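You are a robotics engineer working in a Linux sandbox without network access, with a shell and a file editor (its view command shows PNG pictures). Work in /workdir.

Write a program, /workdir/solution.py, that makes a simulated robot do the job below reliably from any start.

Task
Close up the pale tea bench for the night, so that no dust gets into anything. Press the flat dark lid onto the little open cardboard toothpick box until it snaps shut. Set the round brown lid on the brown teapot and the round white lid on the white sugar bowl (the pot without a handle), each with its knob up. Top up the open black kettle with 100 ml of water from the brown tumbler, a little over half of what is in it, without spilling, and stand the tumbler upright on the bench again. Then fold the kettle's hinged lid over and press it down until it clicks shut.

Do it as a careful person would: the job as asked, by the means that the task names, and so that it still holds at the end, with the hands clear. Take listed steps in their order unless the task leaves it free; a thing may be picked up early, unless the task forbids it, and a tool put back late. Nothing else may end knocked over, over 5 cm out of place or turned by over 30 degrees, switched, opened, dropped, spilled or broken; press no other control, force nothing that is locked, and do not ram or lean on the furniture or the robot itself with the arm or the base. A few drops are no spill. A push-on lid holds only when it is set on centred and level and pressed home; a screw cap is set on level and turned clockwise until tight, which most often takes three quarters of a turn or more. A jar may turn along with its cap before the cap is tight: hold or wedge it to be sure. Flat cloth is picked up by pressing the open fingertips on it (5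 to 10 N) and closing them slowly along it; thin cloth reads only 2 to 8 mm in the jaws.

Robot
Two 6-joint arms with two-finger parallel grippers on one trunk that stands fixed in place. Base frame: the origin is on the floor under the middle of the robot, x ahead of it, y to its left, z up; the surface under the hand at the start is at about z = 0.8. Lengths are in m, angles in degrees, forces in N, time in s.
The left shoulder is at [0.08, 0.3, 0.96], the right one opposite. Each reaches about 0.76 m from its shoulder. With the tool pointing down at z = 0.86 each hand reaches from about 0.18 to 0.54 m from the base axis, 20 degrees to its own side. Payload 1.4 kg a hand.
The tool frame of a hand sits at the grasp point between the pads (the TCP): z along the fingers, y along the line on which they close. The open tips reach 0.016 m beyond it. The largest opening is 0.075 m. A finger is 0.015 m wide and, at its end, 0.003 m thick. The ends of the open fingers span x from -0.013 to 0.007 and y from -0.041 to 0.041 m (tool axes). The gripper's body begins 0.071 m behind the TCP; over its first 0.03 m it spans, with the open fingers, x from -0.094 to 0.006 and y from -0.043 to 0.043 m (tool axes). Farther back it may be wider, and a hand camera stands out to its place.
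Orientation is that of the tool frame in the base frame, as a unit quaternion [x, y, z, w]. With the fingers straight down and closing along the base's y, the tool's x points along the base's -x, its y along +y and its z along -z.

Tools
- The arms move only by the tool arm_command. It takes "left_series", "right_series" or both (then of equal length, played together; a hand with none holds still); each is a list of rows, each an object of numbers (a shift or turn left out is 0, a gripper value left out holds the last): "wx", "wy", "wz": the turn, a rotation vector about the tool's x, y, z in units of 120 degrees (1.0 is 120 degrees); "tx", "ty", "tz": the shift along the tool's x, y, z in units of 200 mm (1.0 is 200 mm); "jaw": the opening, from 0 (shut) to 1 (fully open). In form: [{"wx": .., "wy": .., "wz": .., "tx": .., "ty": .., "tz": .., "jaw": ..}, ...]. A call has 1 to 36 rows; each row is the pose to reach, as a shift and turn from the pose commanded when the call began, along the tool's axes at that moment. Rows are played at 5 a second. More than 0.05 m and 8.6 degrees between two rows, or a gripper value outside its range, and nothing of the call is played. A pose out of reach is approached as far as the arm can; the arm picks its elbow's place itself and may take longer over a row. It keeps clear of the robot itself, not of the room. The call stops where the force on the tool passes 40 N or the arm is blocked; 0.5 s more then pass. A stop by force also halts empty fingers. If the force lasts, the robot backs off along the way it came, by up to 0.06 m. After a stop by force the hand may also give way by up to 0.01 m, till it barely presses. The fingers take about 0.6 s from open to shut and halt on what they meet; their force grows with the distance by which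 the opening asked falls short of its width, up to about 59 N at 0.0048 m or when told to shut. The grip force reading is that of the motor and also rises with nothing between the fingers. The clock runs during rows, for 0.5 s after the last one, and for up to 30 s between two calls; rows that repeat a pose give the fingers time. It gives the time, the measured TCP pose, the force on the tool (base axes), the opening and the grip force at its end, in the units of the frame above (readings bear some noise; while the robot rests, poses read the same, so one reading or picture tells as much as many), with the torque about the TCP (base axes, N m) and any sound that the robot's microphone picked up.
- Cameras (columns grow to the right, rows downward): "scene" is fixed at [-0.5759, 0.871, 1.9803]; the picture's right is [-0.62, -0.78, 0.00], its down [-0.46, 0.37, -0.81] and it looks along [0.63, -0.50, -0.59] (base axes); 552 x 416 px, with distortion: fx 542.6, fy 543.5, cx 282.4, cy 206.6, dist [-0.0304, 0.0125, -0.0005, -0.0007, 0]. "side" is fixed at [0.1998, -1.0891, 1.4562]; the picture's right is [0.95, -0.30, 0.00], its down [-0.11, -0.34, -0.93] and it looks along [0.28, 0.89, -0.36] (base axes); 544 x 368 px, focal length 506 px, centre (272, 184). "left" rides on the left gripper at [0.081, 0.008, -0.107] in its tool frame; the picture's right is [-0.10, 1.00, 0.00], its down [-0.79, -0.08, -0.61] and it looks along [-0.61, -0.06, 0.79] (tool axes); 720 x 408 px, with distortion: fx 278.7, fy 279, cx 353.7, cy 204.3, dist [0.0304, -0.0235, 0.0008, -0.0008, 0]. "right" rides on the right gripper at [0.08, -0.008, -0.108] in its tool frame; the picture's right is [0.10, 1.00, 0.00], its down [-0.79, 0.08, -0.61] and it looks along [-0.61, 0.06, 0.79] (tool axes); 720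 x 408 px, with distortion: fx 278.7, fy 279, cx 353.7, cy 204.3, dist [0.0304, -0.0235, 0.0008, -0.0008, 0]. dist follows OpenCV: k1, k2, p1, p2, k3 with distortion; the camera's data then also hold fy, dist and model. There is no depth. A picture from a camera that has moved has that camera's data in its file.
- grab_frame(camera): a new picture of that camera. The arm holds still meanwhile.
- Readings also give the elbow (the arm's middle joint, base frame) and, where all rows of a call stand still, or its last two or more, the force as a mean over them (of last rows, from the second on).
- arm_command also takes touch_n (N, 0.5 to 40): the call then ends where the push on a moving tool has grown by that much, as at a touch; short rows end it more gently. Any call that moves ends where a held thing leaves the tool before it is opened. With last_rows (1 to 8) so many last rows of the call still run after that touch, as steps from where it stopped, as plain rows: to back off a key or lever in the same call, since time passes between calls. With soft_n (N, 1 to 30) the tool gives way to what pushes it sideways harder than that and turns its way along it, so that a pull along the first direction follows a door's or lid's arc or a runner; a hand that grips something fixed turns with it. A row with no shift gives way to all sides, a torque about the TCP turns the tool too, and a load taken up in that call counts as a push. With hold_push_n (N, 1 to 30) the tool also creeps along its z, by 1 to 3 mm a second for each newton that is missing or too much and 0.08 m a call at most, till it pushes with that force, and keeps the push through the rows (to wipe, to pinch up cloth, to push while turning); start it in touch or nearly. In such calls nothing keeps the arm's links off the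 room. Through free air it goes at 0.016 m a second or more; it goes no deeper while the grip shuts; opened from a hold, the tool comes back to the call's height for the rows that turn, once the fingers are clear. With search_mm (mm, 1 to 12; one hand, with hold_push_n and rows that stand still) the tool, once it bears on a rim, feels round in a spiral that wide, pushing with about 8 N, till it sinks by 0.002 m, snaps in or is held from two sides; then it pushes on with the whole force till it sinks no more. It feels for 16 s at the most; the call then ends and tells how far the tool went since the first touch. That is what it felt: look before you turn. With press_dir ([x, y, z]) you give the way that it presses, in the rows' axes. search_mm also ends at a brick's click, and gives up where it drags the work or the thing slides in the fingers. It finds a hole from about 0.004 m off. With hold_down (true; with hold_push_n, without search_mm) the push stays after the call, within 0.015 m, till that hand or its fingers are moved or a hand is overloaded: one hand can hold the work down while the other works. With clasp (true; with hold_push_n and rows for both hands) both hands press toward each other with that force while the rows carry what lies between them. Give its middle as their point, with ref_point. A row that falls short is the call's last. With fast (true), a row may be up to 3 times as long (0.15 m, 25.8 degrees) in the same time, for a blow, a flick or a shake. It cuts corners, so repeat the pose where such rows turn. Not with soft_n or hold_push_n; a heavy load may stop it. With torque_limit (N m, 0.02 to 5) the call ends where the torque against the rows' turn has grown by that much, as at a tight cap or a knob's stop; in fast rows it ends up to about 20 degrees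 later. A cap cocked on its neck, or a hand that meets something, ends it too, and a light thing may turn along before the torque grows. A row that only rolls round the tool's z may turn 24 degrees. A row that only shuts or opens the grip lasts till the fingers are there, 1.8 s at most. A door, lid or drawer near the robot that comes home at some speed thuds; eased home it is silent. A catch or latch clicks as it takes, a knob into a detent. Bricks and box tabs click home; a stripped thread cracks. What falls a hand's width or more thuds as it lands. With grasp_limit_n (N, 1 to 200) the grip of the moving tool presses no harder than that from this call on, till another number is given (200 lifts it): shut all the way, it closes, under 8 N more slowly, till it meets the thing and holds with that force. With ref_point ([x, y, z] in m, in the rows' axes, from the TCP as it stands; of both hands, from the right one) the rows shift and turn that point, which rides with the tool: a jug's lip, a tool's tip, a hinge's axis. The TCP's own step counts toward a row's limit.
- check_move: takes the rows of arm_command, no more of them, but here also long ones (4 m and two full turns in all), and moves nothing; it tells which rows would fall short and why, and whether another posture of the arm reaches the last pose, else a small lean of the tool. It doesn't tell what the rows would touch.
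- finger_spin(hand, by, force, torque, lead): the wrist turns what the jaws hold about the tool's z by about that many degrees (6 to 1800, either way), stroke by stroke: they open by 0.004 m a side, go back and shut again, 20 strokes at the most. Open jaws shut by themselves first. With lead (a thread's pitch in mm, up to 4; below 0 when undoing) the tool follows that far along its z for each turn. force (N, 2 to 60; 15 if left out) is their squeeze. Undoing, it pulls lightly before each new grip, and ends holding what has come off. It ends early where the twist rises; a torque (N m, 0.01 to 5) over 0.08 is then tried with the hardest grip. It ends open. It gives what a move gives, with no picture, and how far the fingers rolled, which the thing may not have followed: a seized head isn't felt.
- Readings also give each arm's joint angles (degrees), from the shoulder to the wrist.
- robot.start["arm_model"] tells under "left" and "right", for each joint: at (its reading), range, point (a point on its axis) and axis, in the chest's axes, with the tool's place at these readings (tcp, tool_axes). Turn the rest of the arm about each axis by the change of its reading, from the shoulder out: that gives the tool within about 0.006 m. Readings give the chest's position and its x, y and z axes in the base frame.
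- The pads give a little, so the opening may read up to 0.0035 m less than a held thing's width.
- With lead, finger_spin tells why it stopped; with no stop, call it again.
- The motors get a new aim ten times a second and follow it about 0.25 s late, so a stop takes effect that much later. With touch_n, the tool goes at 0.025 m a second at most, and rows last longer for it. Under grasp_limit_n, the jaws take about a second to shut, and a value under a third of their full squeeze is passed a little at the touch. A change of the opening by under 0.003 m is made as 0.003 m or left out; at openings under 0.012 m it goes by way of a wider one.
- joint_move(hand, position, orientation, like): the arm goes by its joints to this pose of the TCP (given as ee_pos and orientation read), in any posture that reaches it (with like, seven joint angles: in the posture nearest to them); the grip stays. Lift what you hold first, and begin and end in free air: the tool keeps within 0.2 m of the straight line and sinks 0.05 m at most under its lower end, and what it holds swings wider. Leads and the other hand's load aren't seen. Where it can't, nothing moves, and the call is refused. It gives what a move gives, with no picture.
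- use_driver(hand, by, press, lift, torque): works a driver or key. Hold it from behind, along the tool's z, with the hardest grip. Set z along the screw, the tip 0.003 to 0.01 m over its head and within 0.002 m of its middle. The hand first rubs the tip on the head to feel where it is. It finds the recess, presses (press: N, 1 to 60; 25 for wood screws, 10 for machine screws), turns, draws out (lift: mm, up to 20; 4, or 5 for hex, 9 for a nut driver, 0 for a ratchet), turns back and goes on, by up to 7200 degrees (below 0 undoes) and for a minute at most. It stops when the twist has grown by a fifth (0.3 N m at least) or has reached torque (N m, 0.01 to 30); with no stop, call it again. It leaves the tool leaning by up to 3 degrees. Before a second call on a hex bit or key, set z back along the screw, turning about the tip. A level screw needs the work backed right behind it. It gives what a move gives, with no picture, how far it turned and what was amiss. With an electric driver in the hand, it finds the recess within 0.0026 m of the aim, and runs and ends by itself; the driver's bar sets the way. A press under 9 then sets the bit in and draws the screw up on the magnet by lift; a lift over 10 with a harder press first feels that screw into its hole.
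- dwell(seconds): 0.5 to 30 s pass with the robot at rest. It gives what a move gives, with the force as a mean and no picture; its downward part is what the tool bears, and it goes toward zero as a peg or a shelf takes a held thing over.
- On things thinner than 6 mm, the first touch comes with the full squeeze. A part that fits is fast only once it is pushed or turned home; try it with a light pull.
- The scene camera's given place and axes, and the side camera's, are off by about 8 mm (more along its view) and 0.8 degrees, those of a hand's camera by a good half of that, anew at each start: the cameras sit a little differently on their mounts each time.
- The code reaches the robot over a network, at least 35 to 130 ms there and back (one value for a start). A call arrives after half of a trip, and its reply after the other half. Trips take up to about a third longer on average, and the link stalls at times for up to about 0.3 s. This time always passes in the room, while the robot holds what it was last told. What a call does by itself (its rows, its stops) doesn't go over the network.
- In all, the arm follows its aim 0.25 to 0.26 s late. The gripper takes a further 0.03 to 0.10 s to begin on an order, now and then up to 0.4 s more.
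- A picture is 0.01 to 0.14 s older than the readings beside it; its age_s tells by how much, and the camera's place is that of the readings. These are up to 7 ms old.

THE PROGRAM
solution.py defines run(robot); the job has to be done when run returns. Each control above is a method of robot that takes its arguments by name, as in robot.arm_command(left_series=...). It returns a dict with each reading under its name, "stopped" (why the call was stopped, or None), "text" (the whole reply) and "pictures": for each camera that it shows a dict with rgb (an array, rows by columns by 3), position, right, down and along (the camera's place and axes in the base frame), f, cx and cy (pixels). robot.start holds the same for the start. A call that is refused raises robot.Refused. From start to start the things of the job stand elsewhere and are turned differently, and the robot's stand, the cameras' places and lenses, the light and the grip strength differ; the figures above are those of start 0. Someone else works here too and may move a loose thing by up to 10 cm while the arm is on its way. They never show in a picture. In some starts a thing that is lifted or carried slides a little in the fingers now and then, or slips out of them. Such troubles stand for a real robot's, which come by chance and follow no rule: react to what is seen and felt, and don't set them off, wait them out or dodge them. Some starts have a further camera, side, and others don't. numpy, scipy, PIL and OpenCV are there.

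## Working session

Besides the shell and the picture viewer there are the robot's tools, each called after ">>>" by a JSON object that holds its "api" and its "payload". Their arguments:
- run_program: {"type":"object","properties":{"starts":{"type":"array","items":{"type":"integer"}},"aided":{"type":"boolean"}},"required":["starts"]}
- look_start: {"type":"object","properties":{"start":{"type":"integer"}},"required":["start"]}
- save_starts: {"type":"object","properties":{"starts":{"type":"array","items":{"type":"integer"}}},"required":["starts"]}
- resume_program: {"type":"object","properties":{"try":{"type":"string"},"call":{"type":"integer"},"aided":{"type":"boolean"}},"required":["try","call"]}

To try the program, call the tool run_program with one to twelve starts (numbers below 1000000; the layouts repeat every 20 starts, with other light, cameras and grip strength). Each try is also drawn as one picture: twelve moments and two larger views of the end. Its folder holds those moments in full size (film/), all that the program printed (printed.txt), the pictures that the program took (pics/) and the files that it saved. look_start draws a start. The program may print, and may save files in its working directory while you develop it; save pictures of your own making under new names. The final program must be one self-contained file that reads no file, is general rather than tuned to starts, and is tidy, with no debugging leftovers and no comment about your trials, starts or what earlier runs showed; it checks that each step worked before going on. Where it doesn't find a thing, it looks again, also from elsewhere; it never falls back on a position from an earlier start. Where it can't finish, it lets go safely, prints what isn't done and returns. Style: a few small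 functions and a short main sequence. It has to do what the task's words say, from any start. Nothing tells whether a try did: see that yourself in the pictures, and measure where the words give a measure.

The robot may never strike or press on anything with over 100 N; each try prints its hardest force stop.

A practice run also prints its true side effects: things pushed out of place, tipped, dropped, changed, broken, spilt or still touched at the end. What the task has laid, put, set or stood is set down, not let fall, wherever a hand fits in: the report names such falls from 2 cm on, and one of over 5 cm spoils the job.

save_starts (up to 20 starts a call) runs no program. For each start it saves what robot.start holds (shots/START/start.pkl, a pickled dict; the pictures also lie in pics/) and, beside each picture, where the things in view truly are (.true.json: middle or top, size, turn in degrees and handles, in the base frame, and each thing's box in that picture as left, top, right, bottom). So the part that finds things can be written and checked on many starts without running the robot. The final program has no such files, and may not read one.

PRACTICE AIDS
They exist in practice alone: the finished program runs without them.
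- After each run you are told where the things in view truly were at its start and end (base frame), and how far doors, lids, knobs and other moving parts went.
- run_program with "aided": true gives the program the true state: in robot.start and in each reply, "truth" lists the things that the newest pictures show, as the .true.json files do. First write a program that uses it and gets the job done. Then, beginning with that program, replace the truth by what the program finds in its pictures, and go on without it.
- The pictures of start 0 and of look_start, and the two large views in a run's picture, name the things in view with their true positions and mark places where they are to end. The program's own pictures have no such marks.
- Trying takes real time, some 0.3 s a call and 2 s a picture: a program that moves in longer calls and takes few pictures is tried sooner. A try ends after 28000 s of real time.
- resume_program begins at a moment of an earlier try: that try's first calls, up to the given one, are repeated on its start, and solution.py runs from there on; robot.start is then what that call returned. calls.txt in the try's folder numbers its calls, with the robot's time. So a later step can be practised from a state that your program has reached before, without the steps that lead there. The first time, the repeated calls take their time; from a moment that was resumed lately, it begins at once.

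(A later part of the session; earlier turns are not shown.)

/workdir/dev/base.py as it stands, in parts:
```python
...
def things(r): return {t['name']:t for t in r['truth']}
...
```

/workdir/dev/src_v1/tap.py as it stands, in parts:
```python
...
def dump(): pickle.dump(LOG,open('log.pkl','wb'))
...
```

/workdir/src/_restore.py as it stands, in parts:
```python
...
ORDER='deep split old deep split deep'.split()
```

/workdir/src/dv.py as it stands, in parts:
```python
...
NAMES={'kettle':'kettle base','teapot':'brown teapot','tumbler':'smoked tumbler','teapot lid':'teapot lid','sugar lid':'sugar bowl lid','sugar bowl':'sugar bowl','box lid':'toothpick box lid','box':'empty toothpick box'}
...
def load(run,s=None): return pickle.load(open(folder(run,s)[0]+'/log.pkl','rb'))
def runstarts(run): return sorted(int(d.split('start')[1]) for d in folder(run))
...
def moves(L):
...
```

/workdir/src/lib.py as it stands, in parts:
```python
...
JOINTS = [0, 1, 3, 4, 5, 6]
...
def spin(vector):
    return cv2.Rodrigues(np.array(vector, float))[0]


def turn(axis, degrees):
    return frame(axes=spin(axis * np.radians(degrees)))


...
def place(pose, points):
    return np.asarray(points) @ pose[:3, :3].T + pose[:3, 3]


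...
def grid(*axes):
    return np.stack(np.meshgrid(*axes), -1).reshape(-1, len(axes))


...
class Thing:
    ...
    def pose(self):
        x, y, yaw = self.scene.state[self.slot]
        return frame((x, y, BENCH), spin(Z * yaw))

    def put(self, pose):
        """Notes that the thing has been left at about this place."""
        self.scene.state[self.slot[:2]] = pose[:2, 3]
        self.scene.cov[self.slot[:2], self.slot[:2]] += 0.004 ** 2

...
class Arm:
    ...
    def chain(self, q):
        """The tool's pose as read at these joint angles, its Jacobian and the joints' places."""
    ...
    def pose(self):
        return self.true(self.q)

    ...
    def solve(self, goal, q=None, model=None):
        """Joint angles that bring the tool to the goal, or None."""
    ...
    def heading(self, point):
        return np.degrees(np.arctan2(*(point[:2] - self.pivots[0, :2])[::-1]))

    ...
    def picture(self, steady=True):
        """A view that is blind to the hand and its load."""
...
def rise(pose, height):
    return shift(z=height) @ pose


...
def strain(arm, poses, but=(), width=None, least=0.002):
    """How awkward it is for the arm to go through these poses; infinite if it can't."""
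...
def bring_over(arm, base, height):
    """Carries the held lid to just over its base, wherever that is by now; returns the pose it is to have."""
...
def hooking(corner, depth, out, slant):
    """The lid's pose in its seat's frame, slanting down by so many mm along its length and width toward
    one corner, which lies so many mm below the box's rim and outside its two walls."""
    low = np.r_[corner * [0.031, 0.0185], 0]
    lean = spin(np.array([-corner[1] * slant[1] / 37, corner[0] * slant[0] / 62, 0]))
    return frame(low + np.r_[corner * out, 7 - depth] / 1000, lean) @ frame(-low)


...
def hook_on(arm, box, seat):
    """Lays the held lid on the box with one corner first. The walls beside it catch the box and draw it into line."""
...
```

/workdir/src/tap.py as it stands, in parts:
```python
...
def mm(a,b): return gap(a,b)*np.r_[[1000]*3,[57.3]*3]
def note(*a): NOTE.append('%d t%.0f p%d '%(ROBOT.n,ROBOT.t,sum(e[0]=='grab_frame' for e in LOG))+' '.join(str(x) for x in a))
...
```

```bash
cd /workdir/src; cat a_geo.py b_view.py; cat t63.py
```

```text
"""Close up the tea bench: shut the toothpick box, lid both pots, top up the kettle and shut it.

Things are found by fitting their outlines in the hand cameras' pictures. The same fits tell how
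far each hand truly lies from its readings. Poses are 4 x 4 matrices in the base frame.
"""
from contextlib import suppress
from itertools import islice, product

import cv2
import numpy as np
from numpy.linalg import inv, norm
from scipy.linalg import block_diag
from scipy.spatial import ConvexHull
from scipy.spatial.transform import Rotation

BENCH = 0.8
JAW = 0.075
JOINTS = [0, 1, 3, 4, 5, 6]
GIVE = 1 / np.array([80, 80, 80, 25, 10, 10])  # radians that each joint yields per N m
FRICTION = np.radians([0.2, 0.6, 0.4, 0.3, 0.3, 0.25])  # how far each joint trails its command
LASH = np.radians(0.15)  # how far the first joint trails its motor
X, Y, Z = np.eye(3)


class Trouble(Exception):
    """A step can't go on as planned."""


# ---------------------------------------------------------------- geometry

def frame(p=(0, 0, 0), axes=np.eye(3)):
    pose = np.eye(4)
    pose[:3, :3], pose[:3, 3] = axes, p
    return pose


def shift(x=0.0, y=0.0, z=0.0):
    return frame((x, y, z))


def spin(vector):
    return cv2.Rodrigues(np.array(vector, float))[0]


def turn(axis, degrees):
    return frame(axes=spin(axis * np.radians(degrees)))


def pointing(yaw, lean):
    """Tool axes with the fingers swung from straight down toward the heading yaw."""
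    return turn(Z, yaw) @ turn(Y, 180 - lean)


def place(pose, points):
    return np.asarray(points) @ pose[:3, :3].T + pose[:3, 3]


def nudge(pose, step):
    return frame(pose[:3, 3] + step[:3], spin(step[3:]) @ pose[:3, :3])


def gap(a, b):
    """The shift and the rotation vector that nudge pose a onto pose b."""
    return np.r_[b[:3, 3] - a[:3, 3], cv2.Rodrigues(b[:3, :3] @ a[:3, :3].T)[0].ravel()]


def tilt(pose):
    return np.degrees(np.arccos(np.clip(pose[2, 2], -1, 1)))


def spread(mm, degrees):
    return np.diag(np.r_[np.ones(3) * mm / 1000, np.ones(3) * np.radians(degrees)] ** 2)


PLAY = spread(1.5, 0.4)  # what joint offsets don't explain of a hand's error
SEAT = spread(0.3, 0.3)  # how far a standing thing may differ from its model


def grid(*axes):
    return np.stack(np.meshgrid(*axes), -1).reshape(-1, len(axes))


# ---------------------------------------------------------------- shapes: convex parts, given in mm

def lathe(*profile):
    a = np.linspace(0, 2 * np.pi, 40, endpoint=False)
    return np.vstack([np.c_[r * np.cos(a), r * np.sin(a), z + 0 * a] for r, z in profile]) / 1000


def block(x, y, z):
    return grid(x, y, z) / 1000


def tube(*knots):
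    ball = lathe(*[(np.cos(a), np.sin(a)) for a in np.linspace(-1.57, 1.57, 5)])[::5]
    balls = [np.array([x, 0, z]) / 1000 + r * ball for x, z, r in knots]
    return [np.vstack(pair) for pair in zip(balls, balls[1:])]


def fingers(width):
    cuts = [[[front, inner, z], [front, outer, z], [back, inner / 2, z], [back, inner / 2 + 1, z]]
            for z, front, back, inner, outer in ((16, 5.9, -2.1, 0, 3.7), (-7.6, 5.9, -21.9, 0.2, 7.1),
                                                 (-37.4, 6.8, -45.1, 2.6, 18.3), (-56, 7.7, -66, 5, 25))]
    return [(np.array(a + b) / 1000 + Y * width / 2) * [1, side, 1]
            for side in (1, -1) for a, b in zip(cuts, cuts[1:])]


def palm(width):
    reach = width * 500 + 27
    return [block((9, -94), (-reach, reach), (-56, -68)), block((8, -94), (-50, 50), (-66, -95))]


def hand_balls(width):
    """Balls (x, y, z, radius) that fill the gripper, its camera and the wrist."""
    half = width * 500
    sides = [(1, half + 2, 11, 5), (-4, half + 2, 0, 8), (-12, half + 3, -16, 14), (-18, half + 5, -38, 19),
             (-15, 27, -76, 25), (-45, 27, -76, 27), (-73, 27, -80, 25)]
    middle = [(83, 0, -111, 24), (35, 0, -135, 20), (-43, 0, -125, 42), (-43, 0, -175, 42), (-108, 0, -175, 45)]
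    return np.vstack([sides, np.array(sides) * [1, -1, 1, 1], middle]) / 1000


def hinge(angle):
    return shift(0.062, 0, 0.215) @ turn(Y, angle)


OPEN = 82
FLAP = np.maximum(lathe((50, -6), (55.5, -2), (55.5, 1.5), (45, 4.5), (25, 7.5)), [-0.047, -1, -1]) - X * 0.059
KNOB = lathe((5.5, 17), (11.3, 20.3), (11.5, 23.5), (8, 26.5)) - X * 0.0746
SHAPES = {  # name: colour cue, roughness of the model in mm, degrees after which it looks the same (0: round), parts
    "sugar lid": ("white", 0.3, 0, [lathe((38.7, 7.7), (38.7, 9.7), (24, 15.4), (8, 19.5)), lathe((32.3, 0), (32.3, 7.7)),
                                    lathe((5.3, 19), (5.3, 28)), lathe((6, 26.5), (9.3, 30), (9.3, 33), (6, 35.9))]),
    "teapot lid": ("red", 0.8, 0, [lathe((34, 6.4), (34, 7.9), (22, 14.4), (6, 19.4)), lathe((27.5, 0), (27.5, 7)),
                                   lathe((4.1, 19), (4.1, 25)), lathe((4, 24.4), (7.9, 27.4), (7.9, 29.4), (4.5, 32.4))]),
    "box lid": ("dark", 0.3, 180, [block((-31, 31), (-18.5, 18.5), (0, 8))]),
    "box": ("dark", 0.3, 180, [block((-30, 30), (-17.5, 17.5), (0, 20))]),
    "sugar bowl": ("white", 1.6, 0, [lathe((28.4, 0), (35.8, 11), (42.3, 24), (43.8, 34), (42.8, 42), (40, 51), (37.8, 58)),
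                                     lathe((39.1, 60.5), (39.1, 64.4), (37.6, 65.9))]),
    "teapot": ("red", 2.0, 0, [lathe((34.3, 0), (42, 13), (51.4, 30), (55.5, 46), (53.6, 62), (48.9, 78), (37.5, 90)),
                               lathe((34.5, 90), (34.5, 93.5))]),
    "tumbler": ("smoke", 1.6, 0, [lathe((26.3, 0), (28.1, 3), (29.9, 45), (31.7, 87), (33.5, 128.5), (33, 130))]),
    "kettle": ("dark", 2.0, 360, [lathe((78.5, 22), (69.5, 115), (58.5, 211.5)), lathe((87.8, 0), (89.6, 15.3), (87.5, 23.5))]
               + tube((60, 195, 11.3), (105, 195.5, 11.3), (121, 176, 11.3), (127, 85, 11.3), (112, 59, 11.3), (71, 56, 11.3))
               + tube((-50, 178, 17), (-75, 208, 5.3)) + [place(hinge(OPEN), FLAP)]),
}
DETAILS = {  # what is still seen of a thing from close by
    "box": ("dark", 0.3, 180, [block((-29.8, 29.8), (-17.3, 17.3), [20])]),
    "sugar bowl": ("dark", 0.3, 0, [lathe((35, 65.5))]),
    "teapot": ("dark", 0.3, 0, [lathe((31, 93.5))]),
    "kettle": ("dark", 1.0, 360, [place(hinge(OPEN), KNOB)]),
}
DROP = block(np.linspace(-900, 900, 61), np.linspace(-1175, -275, 31), [0])  # beyond the bench's front edge, in the kettle's frame
CLUTTER = {  # the teapot's handle and spout; the kettle's switch, and the towel, warmer and tray that stand beside it
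    "teapot": [lathe((102, 0), (102, 88))],
    "kettle": [block((25, 68), (-108, -55), (25, 52)), block((-290, -160), (-235, -85), (0, 20)),
               block((-760, -360), (-80, 250), (0, 380)), block((550, 970), (-240, 300), (0, 60))]}


# ---------------------------------------------------------------- pictures

class View:
    """An undistorted picture, its colour cues and the pose of its camera."""

    def __init__(self, picture):
        self.f, self.centre = picture["f"], np.array([picture["cx"], picture["cy"]])
        ideal = np.array([[self.f, 0, picture["cx"]], [0, self.f, picture["cy"]], [0, 0, 1]])
        lens = ideal.copy()
        lens[1, 1] = picture.get("fy", self.f)
        rows, columns = picture["rgb"].shape[:2]
        u, v = cv2.initUndistortRectifyMap(lens, np.array(picture.get("dist", [0] * 5), float), None, ideal,
                                           (columns, rows), cv2.CV_32FC1)
        self.rgb = cv2.remap(cv2.GaussianBlur(picture["rgb"].astype(np.float32), (0, 0), 0.6), u, v, cv2.INTER_LINEAR)
        self.free = ((u > 3) & (u < columns - 4) & (v > 3) & (v < rows - 4)).astype(np.float32)
        axes = np.array([picture["right"], picture["down"], picture["along"]]).T
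        self.pose = frame(picture["position"], Rotation.from_matrix(axes).as_matrix())
        self.grey = self.rgb[..., 1].copy()
        self.cues, self.dim = {"dark": -self.grey}, 0.08 * np.percentile(self.grey, 90)

    def bench_colour(self):
        spots = grid(np.linspace(0.35, 0.7, 40), np.linspace(-0.4, 0.45, 80), [BENCH])
        pixels = self.project(spots)
        colours = self.read(self.rgb, pixels[self.read(self.free, pixels) > 0.99]) + 1
        colours = colours[colours[:, 1] > np.percentile(colours[:, 1], 40)]
        unclipped = colours[:, 0] < max(250, np.percentile(colours[:, 0], 10) + 0.1)
        return np.median(colours[unclipped] / colours[unclipped, 1:2], 0)

    def set_cues(self, bench):
        """Cues that are nought on the bench, in light and shadow alike."""
        self.cues["red"] = (2.5 * (self.rgb[..., 0] / bench[0] - self.grey)).astype(np.float32)
        self.cues["white"] = (2.5 * (self.rgb[..., 2] / bench[2] - self.grey)).astype(np.float32)
        self.cues["smoke"], self.cues["pink"] = self.cues["red"] - self.grey, self.cues["red"] + self.cues["white"]
        self.cues["water"] = self.cues["white"] / 2 - self.cues["red"]

    def local(self, points):
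        return (points - self.pose[:3, 3]) @ self.pose[:3, :3]

    def project(self, points):
        c = self.local(points)
        return np.where(c[..., 2:] > 0.01, self.f * c[..., :2] / np.maximum(c[..., 2:], 0.01) + self.centre, -999)

    def read(self, image, pixels):
        if not pixels.size:
            return np.zeros(pixels.shape[:-1] + image.shape[2:])
        table = pixels.reshape(len(pixels), -1, 2).astype(np.float32)
        return cv2.remap(image, table, None, cv2.INTER_LINEAR).reshape(pixels.shape[:-1] + image.shape[2:])

    def hull(self, points):
        points = points[self.local(points)[:, 2] > 0.01]
        pixels = self.project(points)
        corners = cv2.convexHull(pixels.astype(np.float32), returnPoints=False).ravel() if len(points) > 2 else []
        return points[corners], pixels[corners]

    def paint(self, parts, grow):
        mask = np.zeros(self.grey.shape, np.uint8)
        for _, pixels in map(self.hull, parts):
            if len(pixels):
                cv2.fillPoly(mask, [pixels.round().astype(np.int32)], 1)
        return cv2.dilate(mask, np.ones((2 * grow + 1,) * 2, np.uint8))

    def outline(self, parts, count=120):
        """Points on the silhouette, as dense as count round the first part, and its normals in the picture."""
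        hulls = [(points, pixels, np.roll(pixels, -1, 0) - pixels) for points, pixels in map(self.hull, parts) if len(points) > 2]
        if not hulls:
            return np.zeros((0, 3)), np.zeros((0, 2))
        pitch = max(1.5, norm(hulls[0][2], axis=1).sum() / count)
        outward = [sides[:, ::-1] * [1, -1] / (norm(sides, axis=1)[:, None] + 1e-9) for _, _, sides in hulls]
        spots, normals = [], []
        for k, (points, pixels, sides) in enumerate(hulls):
            way = np.r_[0, np.cumsum(norm(sides, axis=1))]
            i, share = np.divmod(np.interp(np.arange(pitch / 2, way[-1], pitch), way, np.arange(len(way))), 1)
            i = i.astype(int) % len(points)
            j = (i + 1) % len(points)
            beside = pixels[i] + sides[i] * share[:, None] + 1.5 * outward[k][i]
            keep = np.ones(len(i), bool)
            for other in set(range(len(hulls))) - {k}:
                keep &= ((hulls[other][1] * outward[other]).sum(1) - beside @ outward[other].T).min(1) < 0
            depth = self.local(points)[:, 2]
            share = share * depth[i] / (share * depth[i] + (1 - share) * depth[j])
            spots.append((points[i] + (points[j] - points[i]) * share[:, None])[keep])
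            normals.append(outward[k][i][keep])
        return np.vstack(spots), np.vstack(normals)

    def share(self, parts, mask):
        """How much of the parts' outline lies within the mask."""
        pixels = self.project(self.outline(parts)[0])
        return self.read(mask, pixels).sum() / (1 + len(pixels))

    def contrast(self, pixels, normals, cue, width):
        """How well each of several placings of an outline parts the cue from its surroundings."""
        inner, outer = pixels - width * normals, pixels + width * normals
        step = self.read(self.cues[cue], inner) - self.read(self.cues[cue], outer)
        light = self.read(self.grey, inner) + self.read(self.grey, outer) + 2 * self.dim
        return ((np.clip(step / light / 0.2, -0.5, 1) - 0.3) * self.read(self.free, pixels)).sum(-1)

    def edges(self, pixels, normals, cue, reach):
        """The offset along each normal to the clearest edge within reach, and its strength."""
        offsets = np.arange(-reach - 1.5, reach + 1.6, 0.5)
        lines = pixels[:, None] + normals[:, None] * offsets[:, None]
        along = (normals[:, ::-1] * [1, -1])[:, None]
        values = sum(self.read(self.cues[cue], lines + k * along) for k in (-1, 0, 1)) / 3
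        grey = self.read(self.grey, lines)
        steps = values[:, :-4] - values[:, 4:]
        left, middle, right, offsets = steps[:, :-2], steps[:, 1:-1], steps[:, 2:], offsets[3:-3]
        strength = middle / ((grey[:, 1:-5] + grey[:, 5:-1]) / 2 + self.dim) * ((middle >= left) & (middle > right))
        best = np.arange(len(pixels)), (strength * (1 - 0.4 * (offsets / reach) ** 2)).argmax(1)
        peak = 0.25 * (left - right)[best] / np.minimum((left - 2 * middle + right)[best], -1e-6)
        return offsets[best[1]] + np.clip(peak, -0.5, 0.5), strength[best]

    def slopes(self, points, normals, pivot):
        """Pixels that each outline point moves outward for a nudge about the pivot."""
        c = self.local(points)
        push = np.c_[normals, -(normals * c[:, :2]).sum(1) / c[:, 2]] * self.f / c[:, 2:] @ self.pose[:3, :3].T
        return np.c_[push, np.cross(points - pivot, push)]


class Fit:
    """The pose near a guess at which the parts' outline lies on the picture's edges. Blur may swell or
    shrink the outline by some part of a pixel."""

    def __init__(self, view, parts, cue, rough, guess, prior, start=np.zeros(6), reaches=(6, 5, 4, 3, 3, 3), swell=0.6):
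        self.step, self.cov, self.pose = start, prior, guess
        self.quality = self.shown = self.strain = self.contrast = 0.0
        known = block_diag(inv(prior), swell ** -2)
        for reach in reaches:
            pose = nudge(guess, self.step)
            points, normals = view.outline([place(pose, part) for part in parts])
            free = view.read(view.free, view.project(points)) > 0.99
            if free.sum() < 12:
                self.quality = self.shown = 0.0
                return
            points, normals = points[free], normals[free]
            offsets, strength = view.edges(view.project(points), normals, cue, reach)
            slopes, found = np.c_[view.slopes(points, normals, pose[:3, 3]), np.ones(len(points))], strength > 0.1
            slack = np.hypot(0.7, rough / 1000 * norm(slopes[:, :3], axis=1))
            wanted, miss = offsets + slopes[:, :6] @ self.step, offsets
            for _ in range(4):
                weighed = slopes.T * found / (1 + (miss / (0.3 * reach)) ** 2) / (2 * slack) ** 2
                cov = inv(known + weighed @ slopes)
                best = cov @ weighed @ wanted
                miss = wanted - slopes @ best
            self.step, self.cov = best[:6], cov[:6, :6]
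            self.quality, self.shown, self.contrast = np.mean(found / (1 + (miss / slack) ** 4)), free.mean(), np.median(strength)
        self.pose = nudge(guess, self.step)
        self.strain = np.sqrt(self.step @ inv(prior) @ self.step)

    def good(self, quality, shown):
        return self.quality > quality and self.shown > shown and self.strain < 4


def camera_mount(view, tool, width):
    """How clearly the fingertips show, and where in the tool frame their outline puts the camera."""
    view.pose = inv(tool) @ view.pose
    parts = fingers(width)
    view.free = view.free * (1 - view.paint(palm(width) + [part for part in parts if part[:, 2].max() < -0.03], 0))
    points, normals = view.outline(parts)
    steps = grid(*[np.linspace(-0.012, 0.012, 17)] * 2, [-0.005, 0, 0.005]) @ view.pose[:3, :3].T
    best = steps[view.contrast(view.project(points + steps[:, None]), normals, "dark", 3).argmax()]
    prior = spread(4, 0.3)
    centred = [part - view.pose[:3, 3] for part in parts]
    fit = Fit(view, centred, "dark", 0.2, frame(view.pose[:3, 3]), prior, np.r_[best, 0, 0, 0], (8, 6, 4, 3, 2, 2), 0.01)
    return fit.quality, frame(view.pose[:3, 3]) @ inv(fit.pose) @ view.pose
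"true relative pose (box frame) in any run, incl. resumed: t63.py run start from to"
from dv import *
run,s,i,j=sys.argv[1:5]; T={}; n=0; b0=None
for name,kw,q in load(run,s)[1:]:
    if name=='mark': continue
    n+=1
    for t in q.get('truth',[]) or []: T[t['name']]=t
    if name=='arm_command' and int(i)<=n<=int(j):
        l,b=T[NAMES['box lid']],T[NAMES['box']]; R=spin(-Z*np.radians(b['yaw'])); b0=b0 or b
        print(n,R@(np.array(l['centre'])-b['centre'])*1000,(l['yaw']-b['yaw']+90)%180-90,l['tilt'],'box',R@(np.array(b['centre'])-b0['centre'])*1000,b['yaw'],b['tilt'])
print(l)
```

```bash
cd /workdir/src; cat > x17.py <<'E'
def rel():
    l,b=TRUTH['toothpick box lid'],TRUTH['empty toothpick box']; return np.r_[spin(-Z*np.radians(b['yaw']))@(np.array(l['centre'])-b['centre'])*1000-[0,0,7],(l['yaw']-b['yaw']+90)%180-90,l['tilt']]
def experiment(robot,sc,arm):
    global HOOK
    box=sc.things['box']; arm.picture(); old=list(HOOK)
    T={'old':old,
       'new':old[:6]+[(4.5,(-5.5,-2.5),(7,9)),(4.5,(-9,-4.5),(2,6)),(5.5,(-11.5,-7),(0,0))],
       'new2':old[:6]+[(4.5,(-5.5,-3),(7,9)),(4.5,(-8,-5),(4,7)),(4.5,(-10.5,-7),(1,4.5)),(5.5,(-12,-9),(0,0))]}
    line=arm.line
    for v in ORDER:
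        HOOK=T[v]; seat=bring_over(arm,box,.013); zs=[]; b=np.array(TRUTH['empty toothpick box']['centre'])
        def spy(*a,**k): line(*a,**k); zs.append(rel())
        arm.line=spy; h=hook_on(arm,box,seat); arm.line=line
        print(v,'h %.1f'%(h*1000),rel(),'moved',(TRUTH['empty toothpick box']['centre']-b)*1000)
        note(v,'\n',np.array(zs[3:]))
        arm.line(rise(arm.pose,.02),.3)
        if TRUTH['empty toothpick box']['centre'][2]>.815: return print('hanging')
E
export OMP_NUM_THREADS=1; python3 mkx.py 47 44 15 x17.py "ORDER=['new','new','new2','new','new2','new','new2','new2']" && echo ok
```

```text
ok
```

>>> {"api": "resume_program", "payload": {"try": "047_start44", "call": 57, "aided": true}}

```text
start 44: the program ran to its end; ended at 279 s after 142 calls; force stops 0; side effects: pick box was pushed out of place; pick box/cap is still touched; picture: runs/052_start44/film.png
truly, at the start (base frame, m): empty toothpick box middle [0.449, 0.226, 0.81], turned -134.0 degrees; teapot lid middle [0.353, -0.185, 0.816], turned 88.0 degrees; brown teapot middle [0.526, -0.181, 0.847], turned 11.0 degrees; sugar bowl lid middle [0.39, -0.014, 0.818], turned -153.0 degrees; sugar bowl middle [0.53, 0.03, 0.832], turned 90.0 degrees; smoked tumbler middle [0.53, 0.38, 0.865], turned 90.0 degrees; kettle middle [0.59, 0.187, 0.914], turned -90.0 degrees; tea bench top [0.53, -0.05, 0.8], turned 90.0 degrees; kettle lid middle [0.591, 0.165, 1.072], turned to 82.0 degrees (shut 0.0, open 82.0); toothpick box lid middle [0.38, 0.28, 0.804], turned 90.0 degrees; white guest towel middle [0.424, 0.44, 0.812], its own corners [[0.478, 0.378, 0.803], [0.481, 0.383, 0.809], [0.503, 0.397, 0.807], [0.479, 0.376, 0.819]], 29% lying open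; blue teacup middle [0.45, -0.45, 0.836], turned -140.0 degrees; kettle switch middle [0.493, 0.163, 0.838], turned to 0.0 degrees (shut 0.0, open 14.0); kettle base middle [0.59, 0.218, 0.811], turned -90.0 degrees; tea tray middle [0.49, -0.54, 0.825], turned 90.0 degrees; teaspoon middle [0.56, -0.55, 0.816], turned 95.0 degrees
truly, at the end (base frame, m): empty toothpick box middle [0.424, 0.144, 0.822], turned -138.0 degrees; teapot lid middle [0.353, -0.185, 0.816], turned 88.0 degrees; brown teapot middle [0.526, -0.181, 0.847], turned 11.0 degrees; sugar bowl lid middle [0.39, -0.014, 0.818], turned -153.0 degrees; sugar bowl middle [0.53, 0.03, 0.832], turned 90.0 degrees; smoked tumbler middle [0.53, 0.38, 0.865], turned 90.0 degrees; kettle middle [0.59, 0.187, 0.914], turned -90.0 degrees; tea bench top [0.53, -0.05, 0.8], turned 90.0 degrees; kettle lid middle [0.591, 0.165, 1.072], turned to 82.0 degrees (shut 0.0, open 82.0); toothpick box lid middle [0.426, 0.142, 0.837], turned 42.0 degrees; kettle switch middle [0.493, 0.163, 0.838], turned to 0.0 degrees (shut 0.0, open 14.0); kettle base middle [0.59, 0.218, 0.811], turned -90.0 degrees; white guest towel middle [0.424, 0.44, 0.812], its own corners [[0.478, 0.378, 0.803], [0.481, 0.383, 0.809], [0.503, 0.397, 0.807], [0.479, 0.376, 0.819]], 29% lying open; blue teacup middle [0.45, -0.45, 0.836], turned -140.0 degrees; tea tray middle [0.49, -0.54, 0.825], turned 90.0 degrees; dial middle [0.77, -0.06, 0.848], turned to 0.0 degrees (shut 0.0, open 355.0)
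truly, parts that move: kettle lid turns from 0 (shut) to 82 (open) degrees: 82 at the start, 82 to 82 on the way, 82 at the end; kettle switch turns from 0 (shut) to 14 (open) degrees: 0 at the start, 0 to 0 on the way, 0 at the end; dial turns from 0 (shut) to 355 (open) degrees: 0 at the start, 0 to 0 on the way, 0 at the end
new h 5.1 [1.5 5.6 7.  1.  1. ] moved [-3. -7.  0.]
new h 5.0 [1.4 2.8 7.  2.  1. ] moved [  0. -10.   0.]
new2 h 4.7 [7.1 4.2 6.  1.  1. ] moved [ 1. -6.  0.]
new h 1.8 [0. 0. 3. 0. 1.] moved [ -2. -12.   0.]
new2 h 5.0 [0.7 2.1 7.  1.  1. ] moved [  0. -12.   0.]
new h 5.4 [-0.   1.4  7.   2.   1. ] moved [ -2. -12.   0.]
new2 h 5.0 [0.6 2.2 7.  2.  1. ] moved [ -1. -13.   0.]
new2 h 4.7 [-0.1  1.4  6.   0.   1. ] moved [  0. -12.   0.]
hanging
```

```bash
cd /workdir; grep -v "survey$\|let_go\|check_rim \[0. 0. 0.\]" runs/052_start44/notes.txt | head -120
```

```text
7 t93 p3 confirm box True [449.2 225.7]
9 t94 p4 check_hold True [ 0.1 -0.1  0.1  0.2  0.1 -0.4]
18 t110 p4 hook_on 5.1 [-2.4  1.5  2.6]
18 t110 p4 new 
 [[-8.7 -9.7 17.   0.  15. ]
 [-3.  -7.  13.   0.  15. ]
 [-0.3 -5.6 11.  -2.  15. ]
 [-1.4  0.  16.   0.  16. ]
 [-0.6  5.  10.   0.  10. ]
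 [ 1.5  5.6  7.   1.   1. ]]
24 t116 p6 confirm box True [440.4 218.5]
26 t118 p7 check_hold True [-0.   0.  -0.   0.1  0.  -0.2]
35 t133 p7 hook_on 5.0 [-2.8  1.3  2. ]
35 t133 p7 new 
 [[-8.7 -9.7 17.   0.  15. ]
 [-2.2 -4.9 14.   0.  15. ]
 [-0.3 -5.6 11.  -2.  15. ]
 [-0.7 -0.7 14.   1.  15. ]
 [ 0.   0.   9.   2.  10. ]
 [ 1.4  2.8  7.   2.   1. ]]
41 t139 p9 confirm box True [439.1 208.5]
43 t141 p10 check_hold True [-0.  -0.  -0.  -0.   0.1  0. ]
53 t158 p10 hook_on 4.7 [-4.   1.3  2.9]
53 t158 p10 new2 
 [[ -7.1 -11.3  16.    0.   15. ]
 [ -3.5  -7.8  14.   -1.   15. ]
 [  0.7  -3.5  14.   -1.   15. ]
 [  0.    0.   15.    1.   15. ]
 [  2.8   2.9  11.    1.   11. ]
 [  6.4   2.1   7.    0.    8. ]
 [  7.1   4.2   6.    1.    1. ]]
59 t164 p12 confirm box True [437.1 201.8]
61 t165 p13 check_hold True [ 0.1  0.1 -0.1 -0.   0.1  0. ]
70 t181 p13 hook_on 1.8 [-3.2  1.6  0.8]
70 t181 p13 new 
 [[-8.5 -9.9 19.  -1.  15. ]
 [-2.1 -4.9 13.   0.  16. ]
 [ 0.5 -5.  12.  -3.  15. ]
 [-0.7 -0.7 14.   1.  15. ]
 [-0.  -1.4  8.   0.  10. ]
 [ 0.   0.   3.   0.   1. ]]
76 t187 p15 confirm box True [434.4 190.7]
78 t189 p16 check_hold True [ 0.  -0.   0.  -0.1  0.1 -0. ]
88 t205 p16 hook_on 5.0 [-5.6  2.2  2.9]
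88 t205 p16 new2 
 [[-9.9 -9.9 17.   0.  15. ]
 [-0.7 -7.8 12.   0.  15. ]
 [-0.1 -4.2 12.  -2.  15. ]
 [-0.  -1.4 14.   0.  16. ]
 [ 0.   0.  11.   0.  12. ]
 [ 0.7  0.7  9.   1.   8. ]
 [ 0.7  2.1  7.   1.   1. ]]
94 t211 p18 confirm box True [433.5 177.9]
96 t213 p19 check_hold True [ 0.   0.  -0.  -0.1  0.1 -0. ]
105 t229 p19 hook_on 5.4 [-3.9  1.1  1.3]
105 t229 p19 new 
 [[ -6.9 -10.   17.    0.   15. ]
 [ -3.4  -5.   16.    0.   15. ]
 [ -0.1  -4.2  10.   -2.   15. ]
 [ -2.1  -0.7  14.   -1.   15. ]
 [ -0.7   0.7  10.    2.   10. ]
 [ -0.    1.4   7.    2.    1. ]]
111 t235 p21 confirm box True [431.7 166.4]
113 t236 p22 check_hold True [ 0.1  0.1 -0.1 -0.   0.1  0. ]
123 t253 p22 hook_on 5.0 [-5.8  3.1  2.7]
123 t253 p22 new2 
 [[ -8.1 -10.2  18.    0.   15. ]
 [ -4.   -5.8  14.    0.   16. ]
 [  0.7  -4.9  11.   -2.   15. ]
 [ -0.7  -0.7  13.   -1.   16. ]
 [ -0.7  -0.7  11.    0.   12. ]
 [  0.7   0.7   9.    1.    8. ]
 [  0.6   2.2   7.    2.    1. ]]
129 t259 p24 confirm box True [429.4 153.7]
131 t261 p25 check_hold True [ 0.   0.  -0.1 -0.   0.1 -0. ]
141 t277 p25 hook_on 4.7 [-3.4  2.   2.2]
141 t277 p25 new2 
 [[-8.  -8.9 17.  -1.  15. ]
 [-3.9 -5.9 15.  -1.  16. ]
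 [ 0.2 -5.7 12.  -2.  16. ]
 [ 0.1 -1.4 11.   0.  16. ]
 [ 0.   0.  10.  -1.  12. ]
 [ 0.   0.   9.   1.   8. ]
 [-0.1  1.4  6.   0.   1. ]]
```

```bash
cd /workdir/src; cat dv.py | head -60; cat > t64.py <<'E'
"joint steps and slack per call: t64.py run start from to"
from dv import *
run,s,i,j=sys.argv[1:5]; T={}; n=0; last=None; side=sys.argv[5] if len(sys.argv)>5 else 'left'
for name,kw,q in load(run,s)[1:]:
    if name=='mark': continue
    n+=1
    for t in q.get('truth',[]) or []: T[t['name']]=t
    if name=='arm_command':
        J=np.array(q[side+'_joint angles'])[JOINTS]; P=np.array(q[side+'_ee_pos'])*1000
        if int(i)<=n<=int(j):
            l,b=T[NAMES['box lid']],T[NAMES['box']]; R=spin(-Z*np.radians(b['yaw']))
            print(n,len(kw[side+'_series']),'dJ',J-last[0],'dP',P-last[1],'z %.1f'%P[2],'rel',R@(np.array(l['centre'])-b['centre'])*1000-[0,0,7],'F',np.array(q[side+'_ft_force']),b['tilt'])
        last=J,P
E
export OMP_NUM_THREADS=1; python3 t64.py 52 44 10 36; python3 t64.py 52 44 62 70
```

```text
import sys,glob,pickle,time; sys.path.insert(0,'/workdir/dev')
from lib import *
from vw import sheet,plot
np.set_printoptions(precision=1,suppress=True,linewidth=200)
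NAMES={'kettle':'kettle base','teapot':'brown teapot','tumbler':'smoked tumbler','teapot lid':'teapot lid','sugar lid':'sugar bowl lid','sugar bowl':'sugar bowl','box lid':'toothpick box lid','box':'empty toothpick box'}
MD=np.r_[[1000]*3,[57.3]*3]
def folder(run,s=None): return sorted(glob.glob(f'/workdir/runs/{int(run):03d}_start{"*" if s is None else s}'))
def load(run,s=None): return pickle.load(open(folder(run,s)[0]+'/log.pkl','rb'))
def runstarts(run): return sorted(int(d.split('start')[1]) for d in folder(run))
def decode(r): return {**r,'pictures':{c:{**p,'rgb':cv2.imdecode(p['rgb'],1)} for c,p in r['pictures'].items()}}
class Fake:
    def __init__(s,st): s.start=st
    def dwell(s,seconds): return None
    def grab_frame(s,camera): return decode(s.frame)
_read=Arm.read
Arm.read=lambda a,r: r and _read(a,r)
def replay(L):
    "yields (scene, arm, truth) at each picture; arm.picture() gives it"
    r=Fake(L[0][2]); sc=Scene(); arms={s:Arm(r,sc,s) for s in('left','right')}; T={t['name']:t for t in r.start.get('truth',[])}
    for name,kw,q in L[1:]:
        if name=='mark': continue
        for t in q.get('truth',[]) or []: T[t['name']]=t
        if name=='grab_frame':
            if kw['camera'] in arms: r.frame=q; yield sc,arms[kw['camera']],T
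        elif 'left_ee_pos' in q:
            for a in arms.values(): a.read(q)
def dots(im,uv,col):
    for u,v in uv:
        if abs(u)<900 and abs(v)<900: cv2.circle(im,(int(u*16),int(v*16)),12,col,-1,cv2.LINE_AA,4)
def show(v,sc=None,parts=(),gamma=.7):
    im=(255*(np.clip(v.rgb,0,255)/255.)**gamma).astype(np.uint8)
    for P in ([t.solids() for t in sc.standing()] if sc else [])+list(parts): dots(im,v.project(v.outline(P,70)[0]),(0,255,0))
    return im
def terr(t,T):
    u=T.get(NAMES[t.name])
    if not u: return np.full(3,np.nan)
    c=np.array(u['centre'][:2]); 
    if t.name=='teapot': c=c+.003*np.array([np.cos(np.radians(u['yaw'])),np.sin(np.radians(u['yaw']))])
    dy=(np.degrees(t.scene.state[t.slot][2])-u['yaw']+t.period/2)%t.period-t.period/2 if t.period else 0
    return np.r_[(t.pose[:2,3]-c)*1000,dy]
def pics(run,s=None): return [decode(q)['pictures'][kw['camera']]['rgb'] for n,kw,q in load(run,s) if n=='grab_frame']
def gam(i,g=.6): return (255*(i/255.)**g).astype(np.uint8)
def moves(L):
    "yields (index, arm, kw, reply) after each arm_command, with arm.command tracked"
    r=Fake(L[0][2]); sc=Scene(); arms={s:Arm(r,sc,s) for s in('left','right')}; n=0
    for name,kw,q in L[1:]:
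        if name=='mark': continue
        n+=1
        if 'left_ee_pos' in q:
            for a in arms.values(): a.read(q)
        for s,a in arms.items():
            if name=='arm_command' and s+'_series' in kw:
                w=kw[s+'_series'][-1]; a.command=a.reading if q['stopped'] else a.command@nudge(np.eye(4),np.array([w[k] for k in('tx','ty','tz','wx','wy','wz')])*np.repeat([.2,np.radians(120)],3)); yield n,a,kw,q
10 15 dJ [-15.2   7.6   8.  -18.4 -18.5  -8.6] dP [ 29.6  49.8 -55.6] z 859.4 rel [-22.3 -21.5  36. ] F [-2.3 -1.7  0.4] 0
11 3 dJ [ 0.8  0.8  0.6 -2.8  0.   0.8] dP [ 5.4 -5.  -4.3] z 855.1 rel [-24.3 -15.1  32. ] F [0.  0.4 1.7] 0
12 4 dJ [ 1.2  0.1  2.5 -3.1  0.4  1.7] dP [-6.5 -8.9 -9.4] z 845.7 rel [-13.7 -13.2  23. ] F [0.4 0.7 0.6] 0
13 3 dJ [ 1.3  0.6  0.6 -1.2  1.2  1.1] dP [-0.7 -5.6 -5.9] z 839.8 rel [-8.7 -9.7 17. ] F [0.4 0.2 1.9] 0
14 3 dJ [ 0.9  0.   1.2 -1.9  0.2  0.5] dP [-1.9 -5.8 -3.6] z 836.2 rel [-3. -7. 13.] F [1.2 1.7 1.9] 0
15 2 dJ [ 1.1 -0.1  0.5 -0.6  0.5  1.5] dP [-2.4 -6.3 -1.5] z 834.7 rel [-0.3 -5.6 11. ] F [ 3.4  1.5 -0.3] 0
16 2 dJ [ 0.5  0.1 -0.9 -0.3  0.1  0.3] dP [ 5.7 -3.7  4.1] z 838.8 rel [-1.4  0.  16. ] F [-3.7  0.9  0.7] 0
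17 7 dJ [ 4.3  0.  -0.3 -0.1  8.7  0.6] dP [ 2.3 -5.5 -4.9] z 833.9 rel [-0.6  5.  10. ] F [-1.6  2.1  0.1] 0
18 9 dJ [ 3.8  3.2 -7.6 10.7  6.9  0.6] dP [-2.2 -5.8 -0.5] z 833.4 rel [1.5 5.6 7. ] F [-2.4  1.5  2.6] 0
19 4 dJ [ 0.2 -1.7 -1.9  5.2  0.2  0.1] dP [-6.1 -0.3 14.5] z 847.9 rel [ 2.9  5.6 20. ] F [ 1.   0.3 -1.2] 0
22 4 dJ [  2.7 -11.5  -0.2  10.1   1.7   2.6] dP [-28.1  -9.1  61.5] z 909.4 rel [28.9 -8.3 82. ] F [ 3.7  0.5 -1.7] 0
27 14 dJ [-16.1   6.5   8.4 -17.5 -19.4  -8.9] dP [ 25.5  52.  -50.3] z 859.1 rel [-24.5 -23.6  36. ] F [-0.1  0.7  1.6] 0
28 3 dJ [ 1.2  0.5  1.3 -2.8  0.1  1.2] dP [ 0.4 -8.2 -6. ] z 853.1 rel [-20.1 -18.   30. ] F [0.5 0.7 2.7] 0
29 3 dJ [ 1.7  0.7  1.6 -3.4  0.9  2.1] dP [ -0.8 -10.   -8.2] z 844.9 rel [-12.2 -11.8  22. ] F [-0.2  0.4  1.5] 0
30 3 dJ [ 0.9  0.5  0.4 -0.9  0.9  0.4] dP [-0.8 -3.8 -4.7] z 840.2 rel [-8.7 -9.7 17. ] F [-0.1  1.1  1. ] 0
31 3 dJ [ 1.3  0.   1.2 -2.1  0.3  1.2] dP [-1.6 -8.4 -3.4] z 836.8 rel [-2.2 -4.9 14. ] F [0.2 0.8 1.1] 0
32 2 dJ [ 0.6 -0.1  1.1 -1.4  0.5  1.1] dP [-3.  -2.9 -2.6] z 834.2 rel [-0.3 -5.6 11. ] F [ 4.2  1.8 -0.7] 0
33 2 dJ [ 0.8  0.1 -0.8 -0.1  0.4  0.5] dP [ 4.6 -4.5  2.6] z 836.8 rel [-0.7 -0.7 14. ] F [-2.8  0.5  1.3] 0
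34 7 dJ [ 4.   0.  -1.   1.4  7.9  0.4] dP [ 0.3 -4.8 -2.9] z 833.9 rel [0. 0. 9.] F [-1.4  1.9  0.9] 1
35 9 dJ [ 4.5  3.9 -8.7 11.1  8.   0.8] dP [ 2.2 -7.5 -0.5] z 833.4 rel [1.4 2.8 7. ] F [-2.8  1.3  2. ] 1
36 4 dJ [ 0.2 -2.1 -1.4  4.2  0.1  0.3] dP [-4.3 -1.1 16.1] z 849.5 rel [ 4.2  1.4 22. ] F [ 1.7  0.7 -2.5] 0
62 16 dJ [-17.6   5.9  10.3 -18.6 -20.1 -10.5] dP [ 25.8  59.4 -54.8] z 860.6 rel [-21.9 -23.3  37. ] F [ 0.5 -0.6  2.8] 0
63 3 dJ [ 1.1  1.5  0.5 -2.9  0.3  1.6] dP [ 3.2 -7.3 -8.3] z 852.3 rel [-20.5 -17.7  29. ] F [1.  0.1 1.5] 0
64 3 dJ [ 1.9  0.3  1.7 -2.8  1.   1.4] dP [ -3.  -10.1  -7.1] z 845.2 rel [-11.3 -12.7  22. ] F [0.7 1.6 1.1] 0
65 3 dJ [ 0.7  0.3  0.6 -1.3  0.4  0.7] dP [-0.1 -3.6 -2.9] z 842.3 rel [-8.5 -9.9 19. ] F [-0.2 -0.5  0.9] 0
66 3 dJ [ 1.   0.6  1.  -2.5  0.3  1.7] dP [-0.9 -7.3 -5.8] z 836.5 rel [-2.1 -4.9 13. ] F [ 0.9 -0.6 -0.4] 0
67 2 dJ [ 1.1 -0.6  1.2 -1.   0.6  0.6] dP [-4.  -5.3 -1.3] z 835.2 rel [ 0.5 -5.  12. ] F [ 2.5  0.3 -1.3] 0
68 2 dJ [ 1.   0.5 -1.  -0.3  0.7  0.6] dP [ 5.  -5.4  1.5] z 836.7 rel [-0.7 -0.7 14. ] F [-2.7  0.6  0.8] 0
69 7 dJ [ 3.5  0.  -0.8  2.1  7.1  0.5] dP [-3.2 -2.9 -3.9] z 832.8 rel [-0.  -1.4  8. ] F [-0.4  0.4 -1.7] 0
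70 9 dJ [ 4.5  4.1 -8.5 10.8  8.6  0.4] dP [ 2.1 -6.3 -2.3] z 830.5 rel [0. 0. 3.] F [-3.2  1.6  0.8] 0
```

```bash
cd /workdir/src; cat > x17.py <<'E'
def rel():
    l,b=TRUTH['toothpick box lid'],TRUTH['empty toothpick box']; return np.r_[spin(-Z*np.radians(b['yaw']))@(np.array(l['centre'])-b['centre'])*1000-[0,0,7],(l['yaw']-b['yaw']+90)%180-90,l['tilt']]
def flat(stop): return np.r_[stop[0],stop[1],stop[2]]
def finer(table,first,n):
    rows=[flat(s) for s in table]; out=rows[:first]
    for a,b in zip(rows[first-1:],rows[first:]): out+=[a+(b-a)*(k+1)/n for k in range(n)]
    return [(r[0],r[1:3],r[3:]) for r in out]
def experiment(robot,sc,arm):
    box=sc.things['box']; arm.picture(); old=list(HOOK)
    new=old[:6]+[(4.5,(-5.5,-2.5),(7,9)),(4.5,(-9,-4.5),(2,6)),(5.5,(-11.5,-7),(0,0))]
    T={'old':old,'new':new,'old2':finer(old,4,2),'new2':finer(new,4,2),'old3':finer(old,4,3),'new3':finer(new,4,3)}
    for v,corner in ORDER:
        seat=bring_over(arm,box,.013); zs=[]; b=np.array(TRUTH['empty toothpick box']['centre']); corner=np.array(corner)
        way=[seat@hooking(corner,*stop)@inv(arm.held) for stop in T[v]]
        cost=strain(arm,way[1::2],[box]); out=(seat[:2,:2]*corner).T@place(turn(Z,arm.heading(seat[:3,3])),X)[:2]
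        if cost==np.inf: print(v,corner,'inf'); continue
        for tool in way:
            arm.line(tool,.3,rest=1); zs.append(np.r_[rel(),mm(tool,arm.pose)[2]])
        box.put(arm.pose@arm.held); h=(arm.pose@arm.held)[2,3]-seat[2,3]
        print(v,corner,'cost %.1f'%cost,out,'h %.1f'%(h*1000),rel(),'moved',(TRUTH['empty toothpick box']['centre']-b)[:2]*1000,'dz',np.array(zs)[3:,5].round().astype(int))
        note(v,corner,'\n',np.array(zs[3:]))
        arm.line(rise(arm.pose,.02),.3)
        if TRUTH['empty toothpick box']['centre'][2]>.815: return print('hanging')
E
export OMP_NUM_THREADS=1; python3 mkx.py 47 44 15 x17.py "ORDER=[(v,c) for v in ('old','old2','new2') for c in ((1,1),(-1,-1),(1,-1),(-1,1))]" && echo ok
```

```text
ok
```

>>> {"api": "resume_program", "payload": {"try": "047_start44", "call": 57, "aided": true}}

```text
start 44: the program ran to its end; ended at 251 s after 142 calls; force stops 0; side effects: pick box/cap is still touched; picture: runs/053_start44/film.png
truly, at the start (base frame, m): empty toothpick box middle [0.449, 0.226, 0.81], turned -134.0 degrees; teapot lid middle [0.353, -0.185, 0.816], turned 88.0 degrees; brown teapot middle [0.526, -0.181, 0.847], turned 11.0 degrees; sugar bowl lid middle [0.39, -0.014, 0.818], turned -153.0 degrees; sugar bowl middle [0.53, 0.03, 0.832], turned 90.0 degrees; smoked tumbler middle [0.53, 0.38, 0.865], turned 90.0 degrees; kettle middle [0.59, 0.187, 0.914], turned -90.0 degrees; tea bench top [0.53, -0.05, 0.8], turned 90.0 degrees; kettle lid middle [0.591, 0.165, 1.072], turned to 82.0 degrees (shut 0.0, open 82.0); toothpick box lid middle [0.38, 0.28, 0.804], turned 90.0 degrees; white guest towel middle [0.424, 0.44, 0.812], its own corners [[0.478, 0.378, 0.803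], [0.481, 0.383, 0.809], [0.503, 0.397, 0.807], [0.479, 0.376, 0.819]], 29% lying open; blue teacup middle [0.45, -0.45, 0.836], turned -140.0 degrees; kettle switch middle [0.493, 0.163, 0.838], turned to 0.0 degrees (shut 0.0, open 14.0); kettle base middle [0.59, 0.218, 0.811], turned -90.0 degrees; tea tray middle [0.49, -0.54, 0.825], turned 90.0 degrees; teaspoon middle [0.56, -0.55, 0.816], turned 95.0 degrees
truly, at the end (base frame, m): empty toothpick box middle [0.467, 0.235, 0.81], turned -128.0 degrees; teapot lid middle [0.353, -0.185, 0.816], turned 88.0 degrees; brown teapot middle [0.526, -0.181, 0.847], turned 11.0 degrees; sugar bowl lid middle [0.39, -0.014, 0.818], turned -153.0 degrees; sugar bowl middle [0.53, 0.03, 0.832], turned 90.0 degrees; smoked tumbler middle [0.53, 0.38, 0.865], turned 90.0 degrees; kettle middle [0.59, 0.191, 0.914], turned -96.0 degrees; tea bench top [0.53, -0.05, 0.8], turned 90.0 degrees; kettle lid middle [0.588, 0.17, 1.072], turned to 81.8 degrees (shut 0.0, open 82.0); toothpick box lid middle [0.421, 0.194, 0.901], turned 53.0 degrees; kettle switch middle [0.491, 0.178, 0.838], turned to 0.0 degrees (shut 0.0, open 14.0); kettle base middle [0.59, 0.218, 0.811], turned -90.0 degrees; white guest towel middle [0.424, 0.44, 0.812], its own corners [[0.478, 0.378, 0.803], [0.481, 0.383, 0.809], [0.503, 0.397, 0.807], [0.479, 0.376, 0.819]], 29% lying open; blue teacup middle [0.45, -0.45, 0.836], turned -140.0 degrees; tea tray middle [0.49, -0.54, 0.825], turned 90.0 degrees; kettle base cord middle [0.786, 0.344, 0.827]
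truly, parts that move: kettle lid turns from 0 (shut) to 82 (open) degrees: 82 at the start, 81.8 to 82 on the way, 81.8 at the end; kettle switch turns from 0 (shut) to 14 (open) degrees: 0 at the start, 0 to 0 on the way, 0 at the end
old [1 1] cost 1.2 [ 0.5 -0.8] h 5.2 [0.1 5.7 7.  0.  1. ] moved [ 0. -5.] dz [ 0  0 -2  3  4]
old [-1 -1] cost 6.0 [-0.5  0.8] h 5.0 [ 4.9  5.1  7.  -1.   2. ] moved [10. 30.] dz [ 1  3  1 -1  3]
old [ 1 -1] inf
old [-1  1] cost 5.0 [-0.5 -0.8] h 2.1 [-0.6  0.8  4.   0.   1. ] moved [10.  2.] dz [ 0  1 -1  1  1]
old2 [1 1] cost 4.5 [ 0.5 -0.8] h 5.1 [0. 0. 5. 0. 1.] moved [ 1. -9.] dz [ 0 -2  0  0  1  1  0  2  4]
old2 [-1 -1] inf
old2 [ 1 -1] inf
old2 [-1  1] inf
new2 [1 1] cost 6.3 [ 0.5 -0.9] h 5.7 [-0.7 -5.6  7.   1.   1. ] moved [ -1. -11.] dz [ 1  0  0  0  1  2 -1 -1 -1  0  4]
new2 [-1 -1] inf
new2 [ 1 -1] inf
new2 [-1  1] inf
```

```bash
cd /workdir; grep -v "survey$\|let_go\|check_rim \[0. 0. 0.\]\|confirm\|check_hold" runs/053_start44/notes.txt | head -120
```

```text
17 t109 p4 old [1 1] 
 [[-7.9 -9.1 18.   0.  15.   0.2]
 [-2.9 -5.6 14.   0.  15.  -0. ]
 [ 0.5 -5.  11.  -1.  15.  -1.8]
 [ 0.7  2.1 12.   0.  10.   3.2]
 [ 0.1  5.7  7.   0.   1.   3.6]]
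33 t131 p7 old [-1 -1] 
 [[ 8.  10.5 18.  -1.  15.   0.8]
 [ 7.2  9.8 16.  -2.  15.   2.8]
 [ 1.6  8.5 14.  -2.  15.   1.4]
 [ 5.8  5.6  8.  -3.   8.  -0.9]
 [ 4.9  5.1  7.  -1.   2.   3.5]]
56 t159 p13 old [-1  1] 
 [[ 7.1 -7.1 18.   1.  16.  -0. ]
 [ 2.9 -6.7 15.   1.  16.   0.8]
 [ 0.3 -5.  12.   2.  16.  -0.8]
 [-0.1 -1.4 10.   1.  10.   1.5]
 [-0.6  0.8  4.   0.   1.   0.6]]
76 t186 p16 old2 [1 1] 
 [[-8.1 -9.1 17.   0.  16.  -0.3]
 [-3.7 -8.1 13.   0.  15.  -2.4]
 [-3.6 -6.7 14.   0.  15.  -0. ]
 [-0.4 -4.2 13.   0.  15.   0.2]
 [-0.5 -4.2 13.  -1.  16.   1.1]
 [-0.2 -1.4 12.  -2.  13.   1.2]
 [-1.6 -1.2  9.  -1.  10.  -0.1]
 [-0.8 -0.6  8.   0.   5.   2. ]
 [ 0.   0.   5.   0.   1.   3.6]]
119 t231 p28 new2 [1 1] 
 [[-8.8 -8.2 19.  -1.  16.   1.5]
 [-5.2 -7.9 16.  -1.  16.  -0. ]
 [-3.5 -5.3 14.  -1.  16.  -0. ]
 [-0.5 -4.2 12.  -1.  15.  -0.3]
 [-0.1 -5.  13.  -3.  16.   0.7]
 [-0.2 -1.4 14.  -2.  16.   1.8]
 [-0.2 -1.4 11.   0.  15.  -0.6]
 [-0.4 -2.8  9.  -1.  13.  -0.7]
 [ 0.6 -0.8  6.   0.  10.  -1.2]
 [ 0.6 -0.8  6.   0.   5.   0.4]
 [-0.7 -5.6  7.   1.   1.   4.3]]
```

```bash
cd /workdir/src; cat > t65.py <<'E'
"joint lag vs. direction: t65.py run [starts]"
from dv import *
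run=sys.argv[1]; out={}
for s in [int(x) for x in sys.argv[2:]] or runstarts(run):
    rows={'left':[],'right':[]}; last={}
    for n,a,kw,q in moves(load(run,s)):
        qc=a.solve(a.command,a.q,lambda q:a.chain(q)[0])
        if qc is None: last.pop(a.side,None); continue
        if a.side in last: rows[a.side].append(np.r_[n,len(kw[a.side+'_series']),a.width,a.q,qc,last[a.side][0],last[a.side][1],a.reading[:3,3]])
        last[a.side]=(a.q.copy(),qc)
    out[s]={k:np.array(v) for k,v in rows.items()}
pickle.dump(out,open(f'/tmp/lag{run}.pkl','wb'))
E
export OMP_NUM_THREADS=1; time python3 t65.py 47; cat > t66.py <<'E'
from dv import *
D=pickle.load(open('/tmp/lag47.pkl','rb'))
import matplotlib; matplotlib.use('Agg'); import matplotlib.pyplot as P
f,ax=P.subplots(4,6,figsize=(20,12))
for r,s in enumerate([44,36,31,42]):
    R=D[s]['left']; q,qc,q0,qc0=[np.degrees(R[:,3+6*k:9+6*k]) for k in range(4)]; rad=np.hypot(R[:,27]-.08,R[:,28]-.3)
    for j in range(6):
        ax[r,j].scatter(np.clip(q[:,j]-q0[:,j],-3,3),(qc-q)[:,j],c=rad,s=8,cmap='jet'); ax[r,j].set_title(f's{s} J{j+1}'); ax[r,j].set_ylim(-2.5,2.5); ax[r,j].grid()
P.tight_layout(); P.savefig('/workdir/view/a.png',dpi=80)
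E
python3 t66.py
```

```text
real	0m6.590s
user	0m6.344s
sys	0m0.392s
Traceback (most recent call last):
  File "/workdir/src/t66.py", line 3, in <module>
    import matplotlib; matplotlib.use('Agg'); import matplotlib.pyplot as P
    ^^^^^^^^^^^^^^^^^
ModuleNotFoundError: No module named 'matplotlib'
```

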